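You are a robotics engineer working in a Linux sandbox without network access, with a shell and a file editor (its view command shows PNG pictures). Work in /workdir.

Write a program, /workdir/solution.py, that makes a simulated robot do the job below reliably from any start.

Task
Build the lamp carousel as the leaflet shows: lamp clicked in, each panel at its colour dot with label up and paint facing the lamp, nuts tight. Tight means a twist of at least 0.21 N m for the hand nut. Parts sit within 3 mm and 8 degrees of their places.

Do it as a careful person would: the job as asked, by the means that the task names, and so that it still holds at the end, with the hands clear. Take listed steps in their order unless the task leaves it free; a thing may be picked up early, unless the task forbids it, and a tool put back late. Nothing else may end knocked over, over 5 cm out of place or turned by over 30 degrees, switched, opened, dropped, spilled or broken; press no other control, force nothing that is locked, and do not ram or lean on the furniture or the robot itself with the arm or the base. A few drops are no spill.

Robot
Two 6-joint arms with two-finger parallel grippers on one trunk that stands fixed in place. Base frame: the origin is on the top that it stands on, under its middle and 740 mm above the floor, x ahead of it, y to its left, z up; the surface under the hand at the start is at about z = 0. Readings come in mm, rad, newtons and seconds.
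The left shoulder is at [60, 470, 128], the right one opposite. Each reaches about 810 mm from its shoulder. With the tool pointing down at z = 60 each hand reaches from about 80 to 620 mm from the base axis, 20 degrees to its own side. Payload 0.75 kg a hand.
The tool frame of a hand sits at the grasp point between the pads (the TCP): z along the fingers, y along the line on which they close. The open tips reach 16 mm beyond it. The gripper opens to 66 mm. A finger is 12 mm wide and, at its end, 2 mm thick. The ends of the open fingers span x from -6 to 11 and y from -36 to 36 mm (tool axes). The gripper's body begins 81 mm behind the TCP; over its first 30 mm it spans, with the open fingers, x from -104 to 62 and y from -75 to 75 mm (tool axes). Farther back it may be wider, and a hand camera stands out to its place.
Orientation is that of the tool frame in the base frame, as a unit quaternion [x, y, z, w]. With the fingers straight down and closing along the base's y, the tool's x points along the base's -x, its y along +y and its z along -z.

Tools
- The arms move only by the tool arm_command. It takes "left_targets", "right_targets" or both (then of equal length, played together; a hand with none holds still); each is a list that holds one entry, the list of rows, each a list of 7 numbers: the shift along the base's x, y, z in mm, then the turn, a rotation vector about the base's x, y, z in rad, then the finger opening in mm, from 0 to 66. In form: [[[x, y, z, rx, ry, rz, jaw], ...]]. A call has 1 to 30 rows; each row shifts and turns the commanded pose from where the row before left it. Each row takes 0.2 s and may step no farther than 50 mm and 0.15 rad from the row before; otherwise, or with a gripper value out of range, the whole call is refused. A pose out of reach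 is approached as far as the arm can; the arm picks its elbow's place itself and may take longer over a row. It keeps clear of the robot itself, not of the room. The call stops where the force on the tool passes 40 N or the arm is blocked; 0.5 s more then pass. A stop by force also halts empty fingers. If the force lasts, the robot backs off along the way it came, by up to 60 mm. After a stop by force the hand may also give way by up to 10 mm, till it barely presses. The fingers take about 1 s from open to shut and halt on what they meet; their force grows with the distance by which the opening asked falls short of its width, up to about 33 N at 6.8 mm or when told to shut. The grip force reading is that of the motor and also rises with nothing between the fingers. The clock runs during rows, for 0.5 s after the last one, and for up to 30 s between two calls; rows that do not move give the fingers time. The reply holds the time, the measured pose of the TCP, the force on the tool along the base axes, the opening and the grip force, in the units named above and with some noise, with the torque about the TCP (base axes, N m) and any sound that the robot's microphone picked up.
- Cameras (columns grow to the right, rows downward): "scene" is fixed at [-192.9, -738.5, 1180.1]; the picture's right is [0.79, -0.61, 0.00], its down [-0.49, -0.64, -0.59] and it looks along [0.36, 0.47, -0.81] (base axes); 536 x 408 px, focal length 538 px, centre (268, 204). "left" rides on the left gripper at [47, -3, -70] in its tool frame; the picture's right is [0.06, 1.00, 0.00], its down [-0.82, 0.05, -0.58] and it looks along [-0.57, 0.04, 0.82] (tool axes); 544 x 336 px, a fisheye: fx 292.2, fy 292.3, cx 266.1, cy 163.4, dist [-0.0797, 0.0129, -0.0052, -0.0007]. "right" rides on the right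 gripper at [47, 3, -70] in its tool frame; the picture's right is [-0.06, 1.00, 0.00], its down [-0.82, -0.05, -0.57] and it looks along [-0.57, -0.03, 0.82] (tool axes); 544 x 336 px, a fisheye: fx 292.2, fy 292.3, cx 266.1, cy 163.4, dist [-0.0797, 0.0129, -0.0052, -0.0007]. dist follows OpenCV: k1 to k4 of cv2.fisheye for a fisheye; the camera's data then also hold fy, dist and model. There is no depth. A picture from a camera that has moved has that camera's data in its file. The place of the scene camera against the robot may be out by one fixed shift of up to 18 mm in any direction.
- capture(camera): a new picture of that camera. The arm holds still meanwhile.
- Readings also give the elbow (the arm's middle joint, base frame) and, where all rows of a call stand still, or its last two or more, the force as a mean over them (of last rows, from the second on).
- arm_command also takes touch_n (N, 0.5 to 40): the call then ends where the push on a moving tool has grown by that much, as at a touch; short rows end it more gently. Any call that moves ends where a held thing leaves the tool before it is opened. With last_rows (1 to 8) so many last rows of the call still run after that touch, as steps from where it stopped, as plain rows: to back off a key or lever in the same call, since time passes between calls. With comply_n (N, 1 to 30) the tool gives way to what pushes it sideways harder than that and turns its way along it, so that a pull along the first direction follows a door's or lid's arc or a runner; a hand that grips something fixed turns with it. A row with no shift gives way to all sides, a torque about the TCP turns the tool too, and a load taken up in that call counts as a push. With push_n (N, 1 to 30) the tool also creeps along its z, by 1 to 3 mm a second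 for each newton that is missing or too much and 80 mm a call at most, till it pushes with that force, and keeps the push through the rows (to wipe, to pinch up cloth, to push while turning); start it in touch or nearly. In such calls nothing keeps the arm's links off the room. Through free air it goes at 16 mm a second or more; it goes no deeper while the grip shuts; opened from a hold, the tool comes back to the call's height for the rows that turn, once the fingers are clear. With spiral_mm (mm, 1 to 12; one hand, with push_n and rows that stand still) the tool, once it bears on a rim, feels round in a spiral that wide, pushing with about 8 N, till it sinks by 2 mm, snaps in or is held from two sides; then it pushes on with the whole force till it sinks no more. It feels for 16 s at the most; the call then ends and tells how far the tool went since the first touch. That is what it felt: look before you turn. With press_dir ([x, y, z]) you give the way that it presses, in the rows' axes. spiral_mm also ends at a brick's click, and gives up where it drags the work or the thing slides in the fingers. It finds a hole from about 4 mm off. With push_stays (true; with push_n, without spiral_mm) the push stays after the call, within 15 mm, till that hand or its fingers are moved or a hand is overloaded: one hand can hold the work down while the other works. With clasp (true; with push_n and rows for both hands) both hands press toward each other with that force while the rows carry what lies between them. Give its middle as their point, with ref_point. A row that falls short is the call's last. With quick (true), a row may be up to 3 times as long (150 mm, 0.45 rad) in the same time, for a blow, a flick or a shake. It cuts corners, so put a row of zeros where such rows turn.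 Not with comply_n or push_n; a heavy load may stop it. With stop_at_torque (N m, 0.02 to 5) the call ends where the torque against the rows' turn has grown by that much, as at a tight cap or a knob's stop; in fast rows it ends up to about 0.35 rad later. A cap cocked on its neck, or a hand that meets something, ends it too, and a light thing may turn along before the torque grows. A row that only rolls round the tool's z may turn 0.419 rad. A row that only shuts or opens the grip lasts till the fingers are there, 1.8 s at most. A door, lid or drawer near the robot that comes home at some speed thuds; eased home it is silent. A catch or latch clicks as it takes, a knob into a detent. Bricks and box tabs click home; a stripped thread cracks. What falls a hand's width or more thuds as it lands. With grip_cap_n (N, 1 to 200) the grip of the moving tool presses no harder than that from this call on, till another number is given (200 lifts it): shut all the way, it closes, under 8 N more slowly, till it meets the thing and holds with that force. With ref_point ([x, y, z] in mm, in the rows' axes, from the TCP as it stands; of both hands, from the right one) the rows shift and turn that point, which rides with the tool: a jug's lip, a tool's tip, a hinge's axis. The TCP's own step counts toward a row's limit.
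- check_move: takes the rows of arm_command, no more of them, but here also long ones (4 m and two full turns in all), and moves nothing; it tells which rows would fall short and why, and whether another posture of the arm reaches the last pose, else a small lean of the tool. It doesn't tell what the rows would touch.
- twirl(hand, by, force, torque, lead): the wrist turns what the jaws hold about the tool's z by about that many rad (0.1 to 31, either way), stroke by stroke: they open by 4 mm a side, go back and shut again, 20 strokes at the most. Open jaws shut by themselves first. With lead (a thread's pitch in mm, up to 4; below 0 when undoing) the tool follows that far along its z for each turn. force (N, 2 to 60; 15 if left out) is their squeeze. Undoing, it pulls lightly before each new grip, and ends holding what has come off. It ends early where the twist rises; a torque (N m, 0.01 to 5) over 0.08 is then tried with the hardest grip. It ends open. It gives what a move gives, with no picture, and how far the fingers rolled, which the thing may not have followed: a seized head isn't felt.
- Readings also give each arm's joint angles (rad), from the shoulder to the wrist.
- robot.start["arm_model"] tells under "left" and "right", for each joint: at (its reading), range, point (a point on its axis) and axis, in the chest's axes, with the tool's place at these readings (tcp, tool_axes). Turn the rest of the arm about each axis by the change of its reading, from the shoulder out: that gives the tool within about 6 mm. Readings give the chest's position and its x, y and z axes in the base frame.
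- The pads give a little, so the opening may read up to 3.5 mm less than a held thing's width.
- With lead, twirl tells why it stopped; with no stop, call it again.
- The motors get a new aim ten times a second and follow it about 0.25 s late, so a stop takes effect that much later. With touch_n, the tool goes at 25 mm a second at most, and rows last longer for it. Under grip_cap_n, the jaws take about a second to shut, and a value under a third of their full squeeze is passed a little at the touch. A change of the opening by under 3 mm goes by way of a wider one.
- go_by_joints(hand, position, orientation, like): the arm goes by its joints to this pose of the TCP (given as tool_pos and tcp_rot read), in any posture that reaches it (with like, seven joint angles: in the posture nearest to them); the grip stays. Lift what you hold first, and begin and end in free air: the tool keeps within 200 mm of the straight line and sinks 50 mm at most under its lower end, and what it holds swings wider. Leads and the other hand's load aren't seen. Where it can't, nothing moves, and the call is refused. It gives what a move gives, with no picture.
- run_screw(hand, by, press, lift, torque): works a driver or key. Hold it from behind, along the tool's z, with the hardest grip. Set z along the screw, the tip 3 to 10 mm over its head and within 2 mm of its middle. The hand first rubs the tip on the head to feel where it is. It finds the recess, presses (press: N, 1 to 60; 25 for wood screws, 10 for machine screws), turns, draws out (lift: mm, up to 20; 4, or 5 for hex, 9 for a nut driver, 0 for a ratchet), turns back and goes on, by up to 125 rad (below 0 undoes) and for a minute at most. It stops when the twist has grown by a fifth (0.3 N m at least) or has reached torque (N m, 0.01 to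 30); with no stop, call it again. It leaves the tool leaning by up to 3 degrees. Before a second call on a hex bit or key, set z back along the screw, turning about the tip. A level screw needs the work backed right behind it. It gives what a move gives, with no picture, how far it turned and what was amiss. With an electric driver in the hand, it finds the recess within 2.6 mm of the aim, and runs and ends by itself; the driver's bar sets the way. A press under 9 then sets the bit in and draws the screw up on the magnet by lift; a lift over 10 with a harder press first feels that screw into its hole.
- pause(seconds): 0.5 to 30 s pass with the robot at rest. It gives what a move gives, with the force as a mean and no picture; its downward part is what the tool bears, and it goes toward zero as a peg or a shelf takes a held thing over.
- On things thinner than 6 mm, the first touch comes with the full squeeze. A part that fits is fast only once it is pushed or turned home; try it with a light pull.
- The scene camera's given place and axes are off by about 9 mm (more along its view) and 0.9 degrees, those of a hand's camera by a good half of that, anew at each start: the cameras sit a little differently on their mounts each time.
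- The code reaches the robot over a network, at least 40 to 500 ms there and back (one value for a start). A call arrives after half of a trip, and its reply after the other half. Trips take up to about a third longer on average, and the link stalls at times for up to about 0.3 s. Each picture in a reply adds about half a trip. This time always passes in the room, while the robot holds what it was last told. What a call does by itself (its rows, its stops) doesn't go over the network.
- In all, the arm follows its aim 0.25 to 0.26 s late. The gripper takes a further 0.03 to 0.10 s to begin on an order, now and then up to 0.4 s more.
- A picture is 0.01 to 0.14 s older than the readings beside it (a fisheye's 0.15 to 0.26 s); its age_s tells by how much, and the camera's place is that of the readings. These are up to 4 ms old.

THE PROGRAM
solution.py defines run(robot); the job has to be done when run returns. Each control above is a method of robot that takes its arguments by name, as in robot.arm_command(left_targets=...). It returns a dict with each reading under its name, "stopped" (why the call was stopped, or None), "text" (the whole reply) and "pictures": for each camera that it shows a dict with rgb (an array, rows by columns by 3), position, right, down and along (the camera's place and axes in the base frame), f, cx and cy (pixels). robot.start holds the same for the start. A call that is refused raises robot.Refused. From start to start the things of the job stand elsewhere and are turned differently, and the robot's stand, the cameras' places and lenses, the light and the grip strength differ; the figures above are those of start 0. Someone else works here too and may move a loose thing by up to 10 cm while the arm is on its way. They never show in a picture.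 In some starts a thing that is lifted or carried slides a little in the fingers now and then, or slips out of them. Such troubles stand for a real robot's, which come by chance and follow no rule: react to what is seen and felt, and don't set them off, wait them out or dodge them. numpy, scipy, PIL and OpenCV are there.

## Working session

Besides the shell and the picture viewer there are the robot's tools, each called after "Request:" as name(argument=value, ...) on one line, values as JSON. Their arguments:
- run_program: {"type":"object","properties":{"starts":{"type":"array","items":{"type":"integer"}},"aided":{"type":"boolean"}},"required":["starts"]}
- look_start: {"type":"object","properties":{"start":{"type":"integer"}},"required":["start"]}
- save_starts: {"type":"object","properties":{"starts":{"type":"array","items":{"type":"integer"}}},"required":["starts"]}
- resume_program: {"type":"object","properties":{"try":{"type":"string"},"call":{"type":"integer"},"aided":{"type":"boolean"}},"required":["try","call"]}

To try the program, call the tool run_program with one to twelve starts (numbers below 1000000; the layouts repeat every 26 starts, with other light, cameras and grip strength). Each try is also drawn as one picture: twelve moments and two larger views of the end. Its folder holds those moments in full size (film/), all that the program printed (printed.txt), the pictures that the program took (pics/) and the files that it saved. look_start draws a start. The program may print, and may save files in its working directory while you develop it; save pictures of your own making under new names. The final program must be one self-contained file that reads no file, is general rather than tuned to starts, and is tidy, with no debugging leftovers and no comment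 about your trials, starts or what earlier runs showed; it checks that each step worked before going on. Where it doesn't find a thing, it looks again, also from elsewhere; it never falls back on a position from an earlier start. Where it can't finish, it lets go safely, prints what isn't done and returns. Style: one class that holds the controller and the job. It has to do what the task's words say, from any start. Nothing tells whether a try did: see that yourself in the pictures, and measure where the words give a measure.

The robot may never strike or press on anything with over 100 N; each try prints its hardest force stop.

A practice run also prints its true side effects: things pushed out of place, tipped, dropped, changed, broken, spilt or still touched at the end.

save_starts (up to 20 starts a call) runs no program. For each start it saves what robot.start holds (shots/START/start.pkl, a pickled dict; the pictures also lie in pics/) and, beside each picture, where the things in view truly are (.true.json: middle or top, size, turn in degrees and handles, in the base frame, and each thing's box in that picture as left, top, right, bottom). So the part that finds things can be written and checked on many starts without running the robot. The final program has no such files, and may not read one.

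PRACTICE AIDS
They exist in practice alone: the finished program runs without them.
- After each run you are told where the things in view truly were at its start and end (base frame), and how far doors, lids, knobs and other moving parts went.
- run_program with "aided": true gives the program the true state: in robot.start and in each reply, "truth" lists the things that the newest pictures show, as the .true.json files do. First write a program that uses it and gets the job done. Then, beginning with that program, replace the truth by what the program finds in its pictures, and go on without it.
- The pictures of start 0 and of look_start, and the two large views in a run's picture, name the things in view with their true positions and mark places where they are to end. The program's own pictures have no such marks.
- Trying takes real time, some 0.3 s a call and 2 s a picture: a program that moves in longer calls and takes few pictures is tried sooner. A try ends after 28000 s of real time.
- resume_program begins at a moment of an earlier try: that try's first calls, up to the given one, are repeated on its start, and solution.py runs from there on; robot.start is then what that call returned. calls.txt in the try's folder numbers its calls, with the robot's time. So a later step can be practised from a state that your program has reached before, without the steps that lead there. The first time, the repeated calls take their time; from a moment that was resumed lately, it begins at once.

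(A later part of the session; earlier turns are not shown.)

```bash
cd /workdir; ls runs | tail -20; grep -h -A1 "STANCE" runs/026_*/dev.txt | grep -B1 TRUE | grep -v '^--' | paste - - | sed 's/\[[0-9]* [0-9]*s cpu[0-9]*\]//g' | cut -c1-170 | awk '{print}' | head -130
```

```text
024_start114
024_start116
025_start117
025_start118
025_start119
025_start120
025_start121
025_start122
025_start123
025_start124
025_start125
025_start126
025_start127
025_start128
026_start128
026_start129
026_start130
026_start131
026_start132
026_start133
 STANCE blue panel [ 16.  -25.8 -26. ] way [0.31 0.79 0.53]	 TRUE blue panel [([324.0, -33.0, 76.0], -30.0, 0)] est [325.  -32.9  16. ]
 STANCE yellow panel [ 16.9  -7.1 -17.3] way [-0.27 -0.75  0.6 ]	 TRUE yellow panel [([363.0, -100.0, 76.0], -90.0, 0)] est [ 363.7 -100.5   16. ]
 STANCE yellow panel [-22.8  21.  -18.6] way [ 0.24 -0.8   0.54]	 TRUE yellow panel [([359.0, -100.0, 76.0], -90.0, 4)] est [ 364.2 -100.5   16. ]
 STANCE yellow panel [ 20.4 -22.3 -23.9] way [ 0.27 -0.76  0.59]	 TRUE yellow panel [([363.0, -100.0, 76.0], -90.0, 0)] est [ 363.6 -100.5   16. ]
 STANCE red panel [ 15.7  -2.8 -34.2] way [ 0.34 -0.76  0.55]	 TRUE red panel [([324.0, -166.0, 76.0], -150.0, 2)] est [ 324.3 -167.9   16. ]
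 STANCE orange panel [-11.5 -36.9 -97. ] way [0.31 0.71 0.63]	 TRUE orange panel [([247.0, -34.0, 76.0], 30.0, 2)] est [246.9 -32.4  16. ]
 STANCE orange panel [-11.6  -7.8  29.7] way [0.32 0.85 0.42]	 TRUE orange panel [([244.0, -29.0, 76.0], 30.0, 4)] est [247.1 -32.8  16. ]
 STANCE orange panel [ 25.5 -10.8 -32.6] way [0.28 0.81 0.51]	 TRUE orange panel [([247.0, -33.0, 76.0], 30.0, 0)] est [246.9 -32.4  16. ]
 STANCE green panel [ 24.4  -9.2 -28.9] way [ 0.3  -0.86  0.42]	 TRUE green panel [([207.0, -101.0, 76.0], 90.0, 0)] est [207.5 -99.8  16. ]
 STANCE purple panel [ 19.2 -15.8 -33.8] way [0.35 0.77 0.54]	 TRUE purple panel [([246.0, -167.0, 76.0], 150.0, 0)] est [ 246.  -167.5   16. ]
 STANCE purple panel [-17.5   6.  -29.2] way [0.26 0.84 0.48]	 TRUE purple panel [([248.0, -164.0, 76.0], 150.0, 4)] est [ 245.8 -167.9   16. ]
 STANCE purple panel [ 30.2 -25.1 -21.7] way [ 0.24 -0.79  0.56]	 TRUE purple panel [([246.0, -167.0, 76.0], 150.0, 0)] est [ 246.  -167.5   16. ]
 STANCE yellow panel [ 18.2 -17.  -32.1] way [ 0.32 -0.77  0.56]	 TRUE yellow panel [([363.0, -100.0, 76.0], -90.0, 0)] est [ 363.4 -100.5   16. ]
 STANCE yellow panel [-18.4  20.2 -34.6] way [ 0.29 -0.69  0.66]	 TRUE yellow panel [([360.0, -100.0, 76.0], -90.0, 4)] est [ 363.9 -100.5   16. ]
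 STANCE yellow panel [ 23.4 -19.4 -32.6] way [ 0.3  -0.74  0.61]	 TRUE yellow panel [([363.0, -100.0, 76.0], -90.0, 0)] est [ 363.4 -100.5   16. ]
 STANCE blue panel [ 17.3 -29.4 -30.7] way [0.23 0.81 0.54]	 TRUE blue panel [([324.0, -33.0, 76.0], -30.0, 0)] est [324.7 -32.7  16. ]
 STANCE blue panel [-16.7 -22.9  15.6] way [0.27 0.78 0.56]	 TRUE blue panel [([326.0, -29.0, 76.0], -30.0, 4)] est [324.5 -33.2  16. ]
 STANCE blue panel [ 21.1 -21.8 -32.1] way [0.33 0.76 0.56]	 TRUE blue panel [([324.0, -33.0, 76.0], -30.0, 0)] est [324.8 -32.7  16. ]
 STANCE orange panel [ 13.9 -13.8 -30.8] way [ 0.32 -0.77  0.55]	 TRUE orange panel [([247.0, -33.0, 76.0], 30.0, 0)] est [246.7 -32.3  16. ]
 STANCE orange panel [-20.9 -14.6  29.4] way [0.37 0.76 0.53]	 TRUE orange panel [([244.0, -29.0, 76.0], 30.0, 4)] est [247.  -32.7  16. ]
 STANCE orange panel [ 24.8 -14.2 -24.7] way [0.33 0.78 0.53]	 TRUE orange panel [([247.0, -33.0, 76.0], 30.0, 0)] est [246.7 -32.3  16. ]
 STANCE green panel [ 15.6 -23.6 -33.2] way [0.26 0.81 0.52]	 TRUE green panel [([207.0, -101.0, 76.0], 90.0, 0)] est [207.4 -99.7  16. ]
 STANCE green panel [-25.3  16.  -28.3] way [0.29 0.84 0.46]	 TRUE green panel [([210.0, -101.0, 76.0], 90.0, 3)] est [206.9 -99.7  16. ]
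 STANCE green panel [ 22.2 -19.3 -30.1] way [0.32 0.74 0.59]	 TRUE green panel [([207.0, -101.0, 76.0], 90.0, 0)] est [207.4 -99.7  16. ]
 STANCE purple panel [ 32.3 -26.7 -32. ] way [ 0.29 -0.81  0.51]	 TRUE purple panel [([246.0, -167.0, 76.0], 150.0, 0)] est [ 246.1 -167.4   16. ]
 STANCE red panel [ 22.8 -15.  -33.1] way [ 0.3  -0.71  0.63]	 TRUE red panel [([325.0, -167.0, 76.0], -150.0, 0)] est [ 324.1 -167.8   16. ]
 STANCE red panel [-16.4  14.1 -32.5] way [ 0.41 -0.71  0.58]	 TRUE red panel [([323.0, -164.0, 76.0], -150.0, 4)] est [ 324.3 -168.3   16. ]
 STANCE red panel [17.7 -4.2 -9.2] way [-0.28 -0.76  0.59]	 TRUE red panel [([325.0, -168.0, 76.0], -150.0, 0)] est [ 324.1 -167.8   16. ]
 STANCE blue panel [ 19.   -4.1 -24.4] way [ 0.3  -0.76  0.57]	 TRUE blue panel [([268.0, -35.0, 76.0], 149.0, 0)] est [260.7 -38.8  16. ]
 STANCE blue panel [-8.9 -7.6 25.6] way [ 0.29 -0.78  0.56]	 TRUE blue panel [([266.0, -38.0, 76.0], 150.0, 4)] est [261.  -38.4  16. ]
 STANCE blue panel [-3.1 -7.4 24.6] way [ 0.29 -0.82  0.5 ]	 TRUE blue panel [([267.0, -37.0, 76.0], 150.0, 3)] est [260.9 -38.4  16. ]
 STANCE blue panel [ 20.5 -30.5 -28.9] way [0.31 0.79 0.53]	 TRUE blue panel [([268.0, -34.0, 76.0], 150.0, 0)] est [260.7 -38.8  16. ]
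 STANCE yellow panel [ 17.3 -22.6 -25.5] way [ 0.28 -0.74  0.61]	 TRUE yellow panel [([230.0, 33.0, 76.0], 90.0, 0)] est [222.6  29.3  16. ]
 STANCE red panel [-21.8 -61.2 -54.4] way [ 0.28 -0.76  0.58]	 TRUE red panel [([269.0, 102.0, 76.0], 30.0, 2)] est [262.5  96.3  16. ]
 STANCE red panel [-18.6  14.4 -37.4] way [ 0.28 -0.81  0.52]	 TRUE red panel [([272.0, 97.0, 76.0], 30.0, 4)] est [262.2  96.8  16. ]
 STANCE red panel [ 25.6 -15.4 -29.6] way [ 0.31 -0.74  0.59]	 TRUE red panel [([270.0, 100.0, 76.0], 29.0, 0)] est [262.5  96.3  16. ]
 STANCE orange panel [-10.8 -90.4 -31.5] way [ 0.3  -0.61  0.73]	 TRUE orange panel [([347.0, -38.0, 76.0], -150.0, 2)] est [338.8 -39.9  16. ]
 STANCE green panel [ 17.8 -27.8 -21.6] way [0.28 0.81 0.52]	 TRUE green panel [([386.0, 32.0, 76.0], -90.0, 0)] est [378.7  27.1  16. ]
 STANCE green panel [-29.   28.1 -29.2] way [0.33 0.64 0.69]	 TRUE green panel [([383.0, 32.0, 76.0], -90.0, 4)] est [379.2  27.1  16. ]
 STANCE green panel [ 23.2 -22.3 -23.4] way [0.32 0.74 0.59]	 TRUE green panel [([386.0, 32.0, 76.0], -91.0, 0)] est [378.7  27.1  16. ]
 STANCE purple panel [ 25.1 -20.  -30.3] way [0.36 0.46 0.81]	 TRUE purple panel [([348.0, 99.0, 76.0], -30.0, 0)] est [340.6  95.2  16. ]
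 STANCE purple panel [-19.4 -13.2  18.3] way [0.28 0.8  0.53]	 TRUE purple panel [([350.0, 102.0, 76.0], -30.0, 4)] est [340.4  94.8  16. ]
 STANCE purple panel [ 29.4 -13.5 -27.7] way [0.3  0.71 0.63]	 TRUE purple panel [([348.0, 99.0, 76.0], -30.0, 0)] est [340.6  95.2  16. ]
 STANCE yellow panel [ 18.6 -23.4 -31.8] way [ 0.31 -0.82  0.47]	 TRUE yellow panel [([230.0, 33.0, 76.0], 90.0, 0)] est [222.8  29.2  16. ]
 STANCE yellow panel [-24.8 -21.4  26.1] way [ 0.3  -0.78  0.55]	 TRUE yellow panel [([226.0, 33.0, 76.0], 90.0, 4)] est [223.3  29.2  16. ]
 STANCE yellow panel [ 20.6 -29.3 -28.8] way [ 0.38 -0.75  0.54]	 TRUE yellow panel [([230.0, 33.0, 76.0], 90.0, 0)] est [222.7  29.2  16. ]
 STANCE blue panel [ 14.3 -20.1 -31.6] way [0.32 0.75 0.58]	 TRUE blue panel [([268.0, -34.0, 76.0], 150.0, 0)] est [260.8 -38.8  16. ]
 STANCE orange panel [ 15.7 -20.1 -14.9] way [ 0.29 -0.77  0.56]	 TRUE orange panel [([347.0, -38.0, 76.0], -150.0, 2)] est [338.8 -39.9  16. ]
 STANCE orange panel [-19.2  29.1 -29.9] way [ 0.31 -0.67  0.68]	 TRUE orange panel [([344.0, -33.0, 76.0], -150.0, 4)] est [339.1 -40.3  16. ]
 STANCE orange panel [ 22.2 -23.6 -32. ] way [ 0.29 -0.69  0.66]	 TRUE orange panel [([346.0, -36.0, 76.0], -150.0, 0)] est [338.8 -39.9  16. ]
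 STANCE green panel [ 21.7 -27.5 -31.5] way [0.3  0.8  0.51]	 TRUE green panel [([386.0, 32.0, 76.0], -91.0, 0)] est [378.7  27.1  16. ]
 STANCE purple panel [ 26.8 -13.  -26.3] way [0.36 0.77 0.52]	 TRUE purple panel [([348.0, 99.0, 76.0], -30.0, 0)] est [340.7  95.2  16. ]
 STANCE red panel [ 20.2 -22.5 -28.7] way [0.32 0.76 0.56]	 TRUE red panel [([270.0, 100.0, 76.0], 29.0, 0)] est [262.7  96.2  16. ]
 STANCE red panel [-21.3 -25.4  26.9] way [0.32 0.72 0.61]	 TRUE red panel [([268.0, 103.0, 76.0], 30.0, 4)] est [262.9  95.8  16. ]
 STANCE red panel [ 28.5 -23.7 -33.3] way [0.28 0.84 0.46]	 TRUE red panel [([270.0, 100.0, 76.0], 30.0, 0)] est [262.6  96.2  16. ]
 STANCE blue panel [-22.1 -54.7   0.9] way [0.29 0.79 0.54]	 TRUE blue panel [([235.0, 63.0, 76.0], -32.0, 3)] est [222.1  58.4  16. ]
 STANCE blue panel [ 23.5 -22.5 -21.8] way [0.28 0.79 0.54]	 TRUE blue panel [([233.0, 60.0, 76.0], -32.0, 0)] est [222.4  58.8  16. ]
 STANCE yellow panel [ 21.7 -12.9 -32.9] way [0.29 0.81 0.51]	 TRUE yellow panel [([270.0, -8.0, 76.0], -92.0, 0)] est [258.6 -10.3  16. ]
 STANCE red panel [ 10.3  -5.8 -23.4] way [ 0.35 -0.86  0.37]	 TRUE red panel [([228.0, -74.0, 76.0], -152.0, 0)] est [216.8 -76.2  16. ]
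 STANCE red panel [-22.1  -9.   15.8] way [ 0.28 -0.81  0.51]	 TRUE red panel [([229.0, -77.0, 76.0], -152.0, 4)] est [216.6 -75.8  16. ]
 STANCE red panel [ 13.1 -15.9 -28.1] way [ 0.35 -0.77  0.53]	 TRUE red panel [([228.0, -74.0, 76.0], -152.0, 0)] est [216.8 -76.2  16. ]
 STANCE orange panel [  2.9 -31.6 -10.9] way [ 0.36 -0.76  0.54]	 TRUE orange panel [([154.0, 65.0, 76.0], 28.0, 2)] est [144.4  62.   16. ]
 STANCE orange panel [-31.4  12.  -31.1] way [ 0.37 -0.69  0.62]	 TRUE orange panel [([157.0, 60.0, 76.0], 28.0, 4)] est [144.1  62.4  16. ]
 STANCE orange panel [  5.8 -25.2 -22. ] way [ 0.31 -0.89  0.32]	 TRUE orange panel [([154.0, 64.0, 76.0], 28.0, 0)] est [144.3  62.   16. ]
 STANCE green panel [ 32.4 -16.5 -28.6] way [ 0.3  -0.8   0.52]	 TRUE green panel [([114.0, -2.0, 76.0], 88.0, 0)] est [102.6  -3.8  16. ]
 STANCE purple panel [ 29.9 -10.  -32.4] way [0.31 0.81 0.5 ]	 TRUE purple panel [([150.0, -71.0, 76.0], 148.0, 0)] est [138.8 -72.8  16. ]
 STANCE yellow panel [ 25.1 -26.4 -30.4] way [ 0.29 -0.77  0.57]	 TRUE yellow panel [([270.0, -8.0, 76.0], -92.0, 0)] est [258.5 -10.   16. ]
 STANCE yellow panel [-22.6 -20.1  22.6] way [ 0.3  -0.74  0.6 ]	 TRUE yellow panel [([273.0, -8.0, 76.0], -92.0, 4)] est [258. -10.  16.]
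 STANCE yellow panel [ 25.1 -19.3 -29.4] way [ 0.28 -0.74  0.62]	 TRUE yellow panel [([269.0, -8.0, 76.0], -92.0, 0)] est [258.5 -10.   16. ]
 STANCE blue panel [ 12.8 -22.3 -32.5] way [0.29 0.67 0.69]	 TRUE blue panel [([233.0, 60.0, 76.0], -32.0, 0)] est [222.2  59.1  16. ]
 STANCE blue panel [-16.4  25.6 -32.7] way [0.29 0.74 0.6 ]	 TRUE blue panel [([232.0, 57.0, 76.0], -32.0, 4)] est [222.5  59.5  16. ]
 STANCE blue panel [ 20.9 -22.9 -28.7] way [0.33 0.82 0.47]	 TRUE blue panel [([234.0, 61.0, 76.0], -32.0, 0)] est [222.2  59.1  16. ]
 STANCE orange panel [ 11.1 -20.4 -29.3] way [ 0.35 -0.71  0.61]	 TRUE orange panel [([154.0, 64.0, 76.0], 28.0, 0)] est [144.3  62.2  16. ]
 STANCE green panel [ 21.5 -13.4 -33. ] way [ 0.33 -0.76  0.57]	 TRUE green panel [([114.0, -2.0, 76.0], 88.0, 0)] est [102.6  -3.7  16. ]
 STANCE green panel [-11.7  25.3 -25.1] way [0.36 0.75 0.55]	 TRUE green panel [([117.0, -3.0, 76.0], 88.0, 4)] est [102.1  -3.7  16. ]
 STANCE green panel [ 26.3 -22.  -30.7] way [0.32 0.71 0.63]	 TRUE green panel [([113.0, -2.0, 76.0], 88.0, 0)] est [102.6  -3.7  16. ]
 STANCE purple panel [ 17.3 -13.1 -29.6] way [0.34 0.81 0.49]	 TRUE purple panel [([150.0, -71.0, 76.0], 148.0, 0)] est [138.8 -72.7  16. ]
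 STANCE red panel [ 17.  -15.6 -25.8] way [ 0.34 -0.73  0.6 ]	 TRUE red panel [([228.0, -74.0, 76.0], -152.0, 0)] est [216.8 -75.9  16. ]
 STANCE blue panel [ 20.3 -21.9 -23.5] way [0.3  0.7  0.65]	 TRUE blue panel [([330.0, 56.0, 76.0], -30.0, 0)] est [330.   54.7  16. ]
 STANCE yellow panel [ 22.5 -15.4 -32.5] way [0.3  0.82 0.49]	 TRUE yellow panel [([368.0, -12.0, 76.0], -91.0, 0)] est [367.7 -13.7  16. ]
 STANCE red panel [-35.6 -81.1  -7. ] way [ 0.33 -0.73  0.6 ]	 TRUE red panel [([329.0, -81.0, 76.0], -151.0, 2)] est [327.  -79.8  16. ]
 STANCE red panel [  9.2 -13.8 -28.2] way [ 0.27 -0.79  0.55]	 TRUE red panel [([328.0, -79.0, 76.0], -151.0, 0)] est [327.3 -80.2  16. ]
 STANCE orange panel [ 12.2 -24.  -22.3] way [ 0.27 -0.76  0.59]	 TRUE orange panel [([253.0, 58.0, 76.0], 29.0, 0)] est [252.   56.4  16. ]
 STANCE orange panel [-20.7  10.6 -32. ] way [0.29 0.85 0.44]	 TRUE orange panel [([255.0, 54.0, 76.0], 29.0, 4)] est [251.8  56.9  16. ]
 STANCE orange panel [ 21.2 -16.8 -28.8] way [0.37 0.78 0.51]	 TRUE orange panel [([253.0, 58.0, 76.0], 29.0, 0)] est [252.   56.5  16. ]
 STANCE green panel [ 33.9 -15.4 -17.5] way [ 0.31 -0.79  0.52]	 TRUE green panel [([212.0, -10.0, 76.0], 89.0, 0)] est [211.7 -10.4  16. ]
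 STANCE green panel [-26.4  15.8 -27.9] way [0.28 0.84 0.47]	 TRUE green panel [([216.0, -10.0, 76.0], 89.0, 4)] est [211.2 -10.4  16. ]
 STANCE green panel [ 16.4 -26.2 -26.7] way [0.34 0.77 0.55]	 TRUE green panel [([212.0, -10.0, 76.0], 89.0, 0)] est [211.7 -10.4  16. ]
 STANCE purple panel [ 27.9 -17.4 -23.6] way [ 0.31 -0.74  0.6 ]	 TRUE purple panel [([249.0, -77.0, 76.0], 149.0, 0)] est [249.2 -78.6  16. ]
 STANCE yellow panel [ 20.5 -21.9 -33.1] way [ 0.3  -0.8   0.51]	 TRUE yellow panel [([368.0, -12.0, 76.0], -91.0, 0)] est [367.5 -13.3  16. ]
 STANCE yellow panel [-22.7 -33.   24.2] way [ 0.27 -0.55  0.79]	 TRUE yellow panel [([372.0, -12.0, 76.0], -91.0, 4)] est [367.  -13.3  16. ]
 STANCE yellow panel [ 22.7 -22.9 -30.1] way [ 0.31 -0.79  0.53]	 TRUE yellow panel [([368.0, -12.0, 76.0], -91.0, 0)] est [367.5 -13.3  16. ]
 STANCE blue panel [ 14.6 -18.9 -29.8] way [0.31 0.62 0.72]	 TRUE blue panel [([330.0, 56.0, 76.0], -30.0, 0)] est [329.9  55.   16. ]
 STANCE blue panel [-17.  -27.2  25.6] way [0.36 0.73 0.58]	 TRUE blue panel [([332.0, 59.0, 76.0], -31.0, 4)] est [329.7  54.6  16. ]
 STANCE blue panel [ 22.9 -20.2 -32.3] way [0.3  0.7  0.65]	 TRUE blue panel [([330.0, 56.0, 76.0], -31.0, 0)] est [329.9  55.   16. ]
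 STANCE orange panel [ 21.4 -29.4 -33.7] way [ 0.27 -0.83  0.5 ]	 TRUE orange panel [([253.0, 58.0, 76.0], 29.0, 0)] est [251.9  56.6  16. ]
 STANCE green panel [ 19.2 -27.2 -33.1] way [0.3  0.81 0.51]	 TRUE green panel [([212.0, -10.0, 76.0], 89.0, 0)] est [211.6 -10.1  16. ]
 STANCE purple panel [ 33.4 -23.2 -33.4] way [ 0.28 -0.78  0.55]	 TRUE purple panel [([249.0, -77.0, 76.0], 149.0, 0)] est [249.2 -78.5  16. ]
 STANCE red panel [ 19.9  -2.3 -19.5] way [-0.31 -0.75  0.59]	 TRUE red panel [([328.0, -79.0, 76.0], -151.0, 0)] est [327.2 -80.   16. ]
 STANCE blue panel [ 21.1 -23.9 -25.6] way [0.3  0.61 0.74]	 TRUE blue panel [([287.0, 45.0, 76.0], -29.0, 0)] est [286.3  41.4  16. ]
 STANCE blue panel [-30.8  24.2 -25.5] way [0.29 0.78 0.55]	 TRUE blue panel [([285.0, 42.0, 76.0], -30.0, 4)] est [286.5  41.9  16. ]
 STANCE blue panel [ 23.2 -24.5 -20.5] way [0.29 0.78 0.55]	 TRUE blue panel [([287.0, 45.0, 76.0], -29.0, 0)] est [286.3  41.4  16. ]
 STANCE yellow panel [ -2.1   8.9 -92.8] way [ 0.32 -0.82  0.48]	 TRUE yellow panel [([324.0, -22.0, 76.0], -90.0, 2)] est [326.1 -25.8  16. ]
 STANCE yellow panel [-16.2  17.1 -26.4] way [ 0.34 -0.7   0.63]	 TRUE yellow panel [([324.0, -22.0, 76.0], -90.0, 3)] est [326.1 -25.8  16. ]
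 STANCE yellow panel [ 21.4 -23.9 -23.1] way [ 0.26 -0.79  0.55]	 TRUE yellow panel [([327.0, -22.0, 76.0], -90.0, 0)] est [325.5 -25.8  16. ]
 STANCE red panel [ 12.1 -10.  -25.3] way [ 0.31 -0.86  0.41]	 TRUE red panel [([288.0, -91.0, 76.0], -149.0, 0)] est [286.8 -93.4  16. ]
 STANCE red panel [-10.6  -8.5  12.1] way [ 0.29 -0.86  0.42]	 TRUE red panel [([289.0, -93.0, 76.0], -150.0, 3)] est [286.6 -93.   16. ]
 STANCE red panel [ 11.8  -7.  -62. ] way [ 0.32 -0.76  0.57]	 TRUE red panel [([287.0, -89.0, 76.0], -150.0, 2)] est [286.8 -93.4  16. ]
 STANCE orange panel [ 25.8 -27.4 -24.6] way [ 0.35 -0.77  0.54]	 TRUE orange panel [([209.0, 44.0, 76.0], 31.0, 0)] est [208.2  41.3  16. ]
 STANCE green panel [ 13.9  -7.7 -34.7] way [ 0.33 -0.76  0.56]	 TRUE green panel [([173.0, -23.0, 76.0], 90.0, 2)] est [169.4 -26.4  16. ]
 STANCE green panel [-23.   21.1 -21.5] way [0.24 0.84 0.48]	 TRUE green panel [([174.0, -23.0, 76.0], 90.0, 4)] est [168.9 -26.4  16. ]
 STANCE green panel [ 29.1 -17.1 -23.5] way [ 0.3  -0.81  0.51]	 TRUE green panel [([170.0, -23.0, 76.0], 90.0, 0)] est [169.4 -26.4  16. ]
 STANCE purple panel [ 23.5 -15.6 -34.7] way [0.29 0.68 0.67]	 TRUE purple panel [([210.0, -91.0, 76.0], 151.0, 0)] est [208.7 -93.8  16. ]
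 STANCE yellow panel [ 21.1 -20.7 -33.4] way [ 0.33 -0.79  0.51]	 TRUE yellow panel [([327.0, -22.0, 76.0], -90.0, 0)] est [325.4 -25.7  16. ]
 STANCE blue panel [ 18.9 -21.8 -30.5] way [0.31 0.74 0.59]	 TRUE blue panel [([287.0, 45.0, 76.0], -29.0, 0)] est [286.1  41.7  16. ]
 STANCE blue panel [-22.1  23.5 -31.9] way [0.3  0.71 0.64]	 TRUE blue panel [([285.0, 41.0, 76.0], -30.0, 4)] est [286.4  42.1  16. ]
 STANCE blue panel [ 21.7 -21.5 -31.9] way [0.31 0.77 0.56]	 TRUE blue panel [([287.0, 45.0, 76.0], -30.0, 0)] est [286.1  41.7  16. ]
 STANCE orange panel [ 24.5 -22.  -33. ] way [ 0.24 -0.85  0.47]	 TRUE orange panel [([209.0, 44.0, 76.0], 31.0, 0)] est [208.1  41.4  16. ]
 STANCE green panel [ 18.  -24.3 -28.2] way [0.35 0.75 0.57]	 TRUE green panel [([170.0, -23.0, 76.0], 90.0, 0)] est [169.4 -26.3  16. ]
 STANCE purple panel [ 23.2 -18.8 -31.9] way [ 0.3  -0.77  0.56]	 TRUE purple panel [([210.0, -91.0, 76.0], 151.0, 0)] est [208.7 -93.7  16. ]
 STANCE purple panel [-10.1  11.7 -33.9] way [0.33 0.79 0.51]	 TRUE purple panel [([212.0, -88.0, 76.0], 150.0, 4)] est [208.5 -94.1  16. ]
 STANCE purple panel [ 27.3 -14.8 -27.7] way [0.33 0.76 0.56]	 TRUE purple panel [([210.0, -91.0, 76.0], 150.0, 0)] est [208.7 -93.7  16. ]
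 STANCE red panel [ -4.9   8.3 -35.6] way [ 0.28 -0.73  0.63]	 TRUE red panel [([287.0, -88.0, 76.0], -150.0, 2)] est [287.  -93.8  16. ]
 STANCE red panel [ 23.1 -16.2 -30.1] way [ 0.31 -0.73  0.61]	 TRUE red panel [([288.0, -91.0, 76.0], -150.0, 0)] est [286.7 -93.4  16. ]
 STANCE blue panel [-35.3 -49.1 -99.8] way [0.3  0.81 0.51]	 TRUE blue panel [([310.0, 44.0, 76.0], -32.0, 2)] est [312.1  48.2  16. ]
 STANCE yellow panel [ 28.7  -8.  -31.5] way [0.3  0.85 0.43]	 TRUE yellow panel [([348.0, -23.0, 76.0], -91.0, 0)] est [350.1 -19.8  16. ]
 STANCE red panel [ 19.8 -17.7 -32.3] way [ 0.3  -0.69  0.66]	 TRUE red panel [([308.0, -89.0, 76.0], -151.0, 0)] est [309.6 -86.6  16. ]
 STANCE orange panel [ 10.4 -24.6 -25.4] way [ 0.34 -0.85  0.41]	 TRUE orange panel [([233.0, 47.0, 76.0], 28.0, 0)] est [233.6  49.6  16. ]
 STANCE green panel [ 29.2 -14.  -27. ] way [ 0.25 -0.81  0.54]	 TRUE green panel [([192.0, -19.0, 76.0], 88.0, 0)] est [193.7 -17.4  16. ]
 STANCE purple panel [  8.8  -4.9 -23.9] way [ 0.29 -0.79  0.53]	 TRUE purple panel [([230.0, -86.0, 76.0], 148.0, 2)] est [231.6 -85.4  16. ]
```

```bash
cd /workdir; ls runs/026_start130; head -12 runs/026_start130/calls.txt | cut -c1-300; wc runs/026_start130/calls.txt; ls runs/026_start130/pics | head -5; ls runs/026_start130/pics | wc; cat runs/026_start130/printed.txt; du -sh runs; df -h . | tail -1; grep -n "self.note\|self.real" src/[a-m]*.py | cut -c1-110; python3 -c "import pyflakes" 
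```

```text
calls.txt
dev.txt
film.png
fr.pkl
ov
printed.txt
solution.py
st
start.pkl
1 1.3 s go_by_joints
2 4.3 s arm_command
3 5.6 s go_by_joints
4 8.2 s arm_command
5 12.1 s arm_command
6 12.6 s capture
7 17.1 s arm_command
8 17.6 s capture
9 21.3 s arm_command
10 21.9 s capture
11 26.8 s arm_command
12 27.3 s capture
 1117  4468 26369 runs/026_start130/calls.txt
      0       0       0
Trying again: the blue panel has slipped out.
The carousel is built.
left to do [] calls 1117 cpu 233
11G	runs
/dev/vda        252G   12G   70G  15% /
src/e_hands.py:201:        if self.unseen: self.note("UNSEEN", self.unseen, arm.held.name)
src/e_hands.py:260:                self.note("lower", height, to_twist(inverse(local) @ self.relative(thing, s
src/e_hands.py:272:            self.note("down?", to_twist(inverse(local) @ self.relative(arm.held, seat.paren
src/e_hands.py:309:            self.note("STANCE", panel.name, scores.round(1), "way", unit(apply(inverse(slot
src/e_hands.py:313:        self.real(panel)
src/e_hands.py:322:            self.note("STRAIGHTEN", panel.name, move.arm.name, round(move.merit, 3), "lean"
src/e_hands.py:339:        self.note("roll", round(angle, 2), "T", self.reply[arm.name + "_torque"], "F", self
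src/e_hands.py:355:        self.note("PULL", round(self.frame(arm)[2, 3] - height, 1), self.reply[arm.name + "
src/e_hands.py:390:            self.note("TWISTS", np.round(twists, 2), "grip", self.reply[arm.name + "_grippe
src/e_hands.py:421:        self.real(nut)
src/f_survey.py:68:        self.note("spot", kind, round(score, 2), frame[:3, 3].round(), round(heading(frame[
src/f_survey.py:78:        self.note("dots", fits.round(1))
src/f_survey.py:98:        self.note("confirm", thing.name, "".join({True: "Y", False: "n", None: "."}[each] f
src/f_survey.py:132:        self.note("holes", dents.argmax() * 1.5, np.sort(dents)[[-1, -3, -6, -10]])
src/f_survey.py:205:            self.note("paints", vivid.T.round(2).tolist(), names, (misses[range(6), names]
src/g_fallen.py:92:        self.note("fit", round(share, 2), apply(frame, MIDDLE[thing.kind] * Z).round(), rou
src/g_fallen.py:139:        self.note("FALLEN", thing.name, apply(thing.local, MIDDLE[thing.kind] * Z).round(1
src/g_fallen.py:140:        self.real(thing)
src/g_fallen.py:160:        self.note("face", panel.name, np.array(scores))
src/g_fallen.py:177:        self.note("ends by edges", scores, "gaps", self.gaps_under(thing, frames))
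src/g_fallen.py:249:                self.note("HANDOVER", np.sort(promise)[-1].round(3), merit.max().round(3),
src/g_job.py:25:            self.note("===", thing.name, self.move.arm.name, "merit", round(self.move.merit, 3
src/g_job.py:64:                self.note("left", k, to_twist(inverse(local) @ thing.local) * np.repeat([1, 1 
src/g_job.py:65:                self.real(thing)
src/g_job.py:134:                self.note("MISHAP", mishap)
src/g_job.py:186:            self.note(__import__("traceback").format_exc())ls: cannot access 'runs/026_start130/pics': No such file or directory
ls: cannot access 'runs/026_start130/pics': No such file or directory
Traceback (most recent call last):
  File "<string>", line 1, in <module>
    import pyflakes
ModuleNotFoundError: No module named 'pyflakes'
```

```bash
cd /workdir; grep -n "MISHAP" runs/025_*/dev.txt runs/026_*/dev.txt runs/024_*/dev.txt | cut -c1-200; grep -n -B14 -A3 "MISHAP.*no free way" runs/025_start120/dev.txt | cut -c1-220 | head -60
```

```text
runs/025_start120/dev.txt:674:[365 752s cpu96] MISHAP the left arm has no free way
runs/025_start121/dev.txt:1169:[696 1314s cpu185] MISHAP the right arm stopped: stopped in row 8 (right hand): the held thing left the tool; the commanded pose is now the measured one
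runs/025_start121/dev.txt:1300:[790 1512s cpu194] MISHAP the right arm stopped: stopped in row 1 (right hand): the held thing left the tool; the commanded pose is now the measured one
runs/025_start122/dev.txt:682:[378 670s cpu96] MISHAP the purple panel has slipped out
runs/025_start122/dev.txt:1143:[597 1122s cpu191] MISHAP the nut isn't where it was
runs/025_start123/dev.txt:1090:[643 1201s cpu189] MISHAP the left arm stopped: stopped in row 2 (left hand): the held thing left the tool; the commanded pose is now the measured one
runs/025_start123/dev.txt:1307:[715 1365s cpu218] MISHAP the left arm stopped: stopped in row 2 (left hand): the held thing left the tool; the commanded pose is now the measured one
runs/025_start124/dev.txt:493:[225 399s cpu74] MISHAP the left arm has no free way
runs/025_start125/dev.txt:1172:[681 1384s cpu148] MISHAP the spacer doesn't go in
runs/025_start127/dev.txt:437:[210 384s cpu67] MISHAP the base isn't where it was
runs/025_start128/dev.txt:732:[396 604s cpu77] MISHAP the yellow panel doesn't go in
runs/025_start128/dev.txt:1278:[723 1086s cpu134] MISHAP the purple panel doesn't go in
runs/025_start128/dev.txt:1557:[881 1294s cpu151] MISHAP the purple panel doesn't go in
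runs/026_start128/dev.txt:1543:[949 1628s cpu146] MISHAP the nut isn't where it was
runs/026_start130/dev.txt:406:[184 419s cpu45] MISHAP the blue panel has slipped out
runs/024_start104/dev.txt:161:[40 95s cpu26] MISHAP dropped on purpose
runs/024_start104/dev.txt:455:[140 354s cpu84] MISHAP dropped on purpose
runs/024_start104/dev.txt:761:[247 632s cpu140] MISHAP dropped on purpose
runs/024_start105/dev.txt:164:[37 92s cpu27] MISHAP dropped on purpose
runs/024_start105/dev.txt:474:[116 300s cpu82] MISHAP dropped on purpose
runs/024_start105/dev.txt:796:[211 527s cpu137] MISHAP dropped on purpose
runs/024_start106/dev.txt:158:[38 106s cpu25] MISHAP dropped on purpose
runs/024_start106/dev.txt:446:[134 385s cpu83] MISHAP dropped on purpose
runs/024_start107/dev.txt:158:[39 108s cpu29] MISHAP dropped on purpose
runs/024_start107/dev.txt:426:[114 321s cpu78] MISHAP dropped on purpose
runs/024_start107/dev.txt:688:[186 517s cpu125] MISHAP the nut isn't where it was
runs/024_start107/dev.txt:806:[217 597s cpu137] MISHAP dropped on purpose
runs/024_start108/dev.txt:149:[36 100s cpu26] MISHAP dropped on purpose
runs/024_start108/dev.txt:506:[136 360s cpu88] MISHAP dropped on purpose
runs/024_start108/dev.txt:809:[217 570s cpu135] MISHAP dropped on purpose
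runs/024_start108/dev.txt:1072:[256 707s cpu175] MISHAP the red panel isn't where it was
runs/024_start108/dev.txt:1222:[308 844s cpu187] MISHAP the paint of the red panel doesn't show
runs/024_start109/dev.txt:154:[36 96s cpu26] MISHAP dropped on purpose
runs/024_start109/dev.txt:490:[118 309s cpu80] MISHAP dropped on purpose
runs/024_start109/dev.txt:784:[218 564s cpu133] MISHAP dropped on purpose
runs/024_start110/dev.txt:162:[41 98s cpu25] MISHAP dropped on purpose
runs/024_start110/dev.txt:505:[153 364s cpu88] MISHAP the blue panel hasn't stayed in place
runs/024_start110/dev.txt:874:[260 644s cpu155] MISHAP dropped on purpose
runs/024_start111/dev.txt:158:[39 106s cpu31] MISHAP dropped on purpose
runs/024_start111/dev.txt:604:[102 336s cpu134] MISHAP no grip brings the nut to its place
runs/024_start111/dev.txt:1066:[169 596s cpu245] MISHAP no grip brings the nut to its place
runs/024_start111/dev.txt:1168:[187 646s cpu254] MISHAP no grip brings the nut to its place
runs/024_start111/dev.txt:1270:[205 698s cpu264] MISHAP no grip brings the nut to its place
runs/024_start111/dev.txt:1372:[223 750s cpu273] MISHAP no grip brings the nut to its place
runs/024_start111/dev.txt:1474:[241 800s cpu283] MISHAP no grip brings the nut to its place
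runs/024_start111/dev.txt:1576:[259 852s cpu293] MISHAP no grip brings the nut to its place
runs/024_start111/dev.txt:1678:[277 904s cpu304] MISHAP no grip brings the nut to its place
runs/024_start111/dev.txt:1780:[295 957s cpu315] MISHAP no grip brings the nut to its place
runs/024_start112/dev.txt:155:[39 95s cpu28] MISHAP dropped on purpose
runs/024_start112/dev.txt:404:[102 284s cpu78] MISHAP the fingers missed the blue panel
runs/024_start113/dev.txt:155:[37 93s cpu25] MISHAP dropped on purpose
runs/024_start113/dev.txt:471:[140 341s cpu83] MISHAP dropped on purpose
runs/024_start113/dev.txt:766:[241 581s cpu138] MISHAP dropped on purpose
runs/024_start114/dev.txt:163:[40 105s cpu26] MISHAP dropped on purpose
runs/024_start114/dev.txt:469:[129 335s cpu85] MISHAP dropped on purpose
runs/024_start114/dev.txt:910:[240 652s cpu186] MISHAP dropped on purpose
runs/024_start116/dev.txt:155:[35 96s cpu25] MISHAP dropped on purpose
runs/024_start116/dev.txt:536:[155 406s cpu88] MISHAP dropped on purpose
runs/024_start116/dev.txt:818:[236 614s cpu141] MISHAP dropped on purpose
660-[362 744s cpu93] travel l [251. -40. 163.] q [-1.21  0.59  0.94  0.    1.51  0.26] miss [-1.4 -2.6  0.9] [ 0.2 -0.1 -0.1] 
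661-[363 744s cpu94]   l sees base n33 sh0.69 sur0.4 [ 0.3 -0.5  0. ] [-0. -0. -0.] sg [0.9 0.9 0.8] [0.2 0.2 0.2]
662-[363 744s cpu94]   l sees base n33 sh0.69 sur0.0 [ 0.3 -0.5 -0. ] [ 0. -0. -0.] sg [0.9 0.9 0.8] [0.2 0.2 0.2]
663-[363 744s cpu94]   l sees green panel n36 sh0.20 sur7.9 [ 0.4  0.2 -0.2] [0.1 0.1 0. ] sg [0.2 1.7 1. ] [0.8 0.1 0.1]
664-[363 744s cpu94]   l sees green panel n36 sh0.19 sur5.7 [ 0.4  5.8 -3.4] [2.8 0.  0.1] sg [0.2 1.7 1. ] [0.8 0.1 0.1]
665-[363 744s cpu94]   l sees green panel n36 sh0.20 sur8.1 [ 0.4  0.2 -0.2] [0.1 0.1 0. ] sg [0.2 1.7 1. ] [0.8 0.1 0.1]
666-[363 744s cpu94]   l sees green panel n36 sh0.22 sur1.7 [ 0.2 27.7 -4.1] [14.1 -0.1 -0.1] sg [0.2 1.7 1. ] [0.8 0.1 0.1]
667-[363 744s cpu94]   l sees green panel n36 sh0.18 sur1.7 [ 0.2  0.2 -0.2] [0.1 0.  0. ] sg [0.2 1.7 1. ] [0.8 0.1 0.1]
668-[363 744s cpu94]   l sees green panel n36 sh0.77 sur10.9 [-4.5 -5.7  3.6] [-3.   1.9  0.5] sg [0.2 1.7 1. ] [0.8 0.1 0.1]
669-[364 752s cpu95] travel r [ 139. -104.  127.] q [ 1.75  0.03  2.12 -0.92  1.1   1.93] miss [0.8 1.  0.1] [ 0.  -0.2 -0.1] 
670-[365 752s cpu96]   r sees base n194 sh0.67 sur1.1 [-0.7 -0.1 -0. ] [-0.   0.1  0. ] sg [0.9 1.1 1. ] [0.2 0.2 0.2]
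671-[365 752s cpu96]   r sees base n194 sh0.67 sur0.7 [-0.8 -0.2 -0. ] [-0.   0.1  0. ] sg [0.9 1.1 1. ] [0.2 0.2 0.2]
672-[365 752s cpu96]   r sees green panel n118 sh0.52 sur20.0 [-0.7 10.6 -7.9] [13.   0.2  0.1] sg [ 0.6 11.3  3.8] [5.6 0.2 0.3]
673-[365 752s cpu96]   r sees green panel n118 sh0.55 sur14.3 [ -0.3  11.4 -10.3] [13.   0.   0.1] sg [ 0.6 11.3  3.8] [5.6 0.2 0.3]
674:[365 752s cpu96] MISHAP the left arm has no free way
675-[366 761s cpu97] travel l [230. 430. 330.] q [-0.44 -0.52  1.72  0.21  2.04  1.22] miss [-1.5 -0.5 -0.3] [-0.3 -0.  -0. ] 
676-[368 766s cpu98] travel l [120. 300. 330.] q [-1.18 -0.49  1.7  -0.03  2.03 -0.84] miss [-0.6  1.1  0.3] [-0.1  0.  -0.1] 
677-[370 770s cpu98] travel l [300. 180. 330.] q [-0.89  0.12  1.08  0.04  1.98  0.35] miss [0.7 0.7 1.1] [ 0.   0.3 -0.1] 
```

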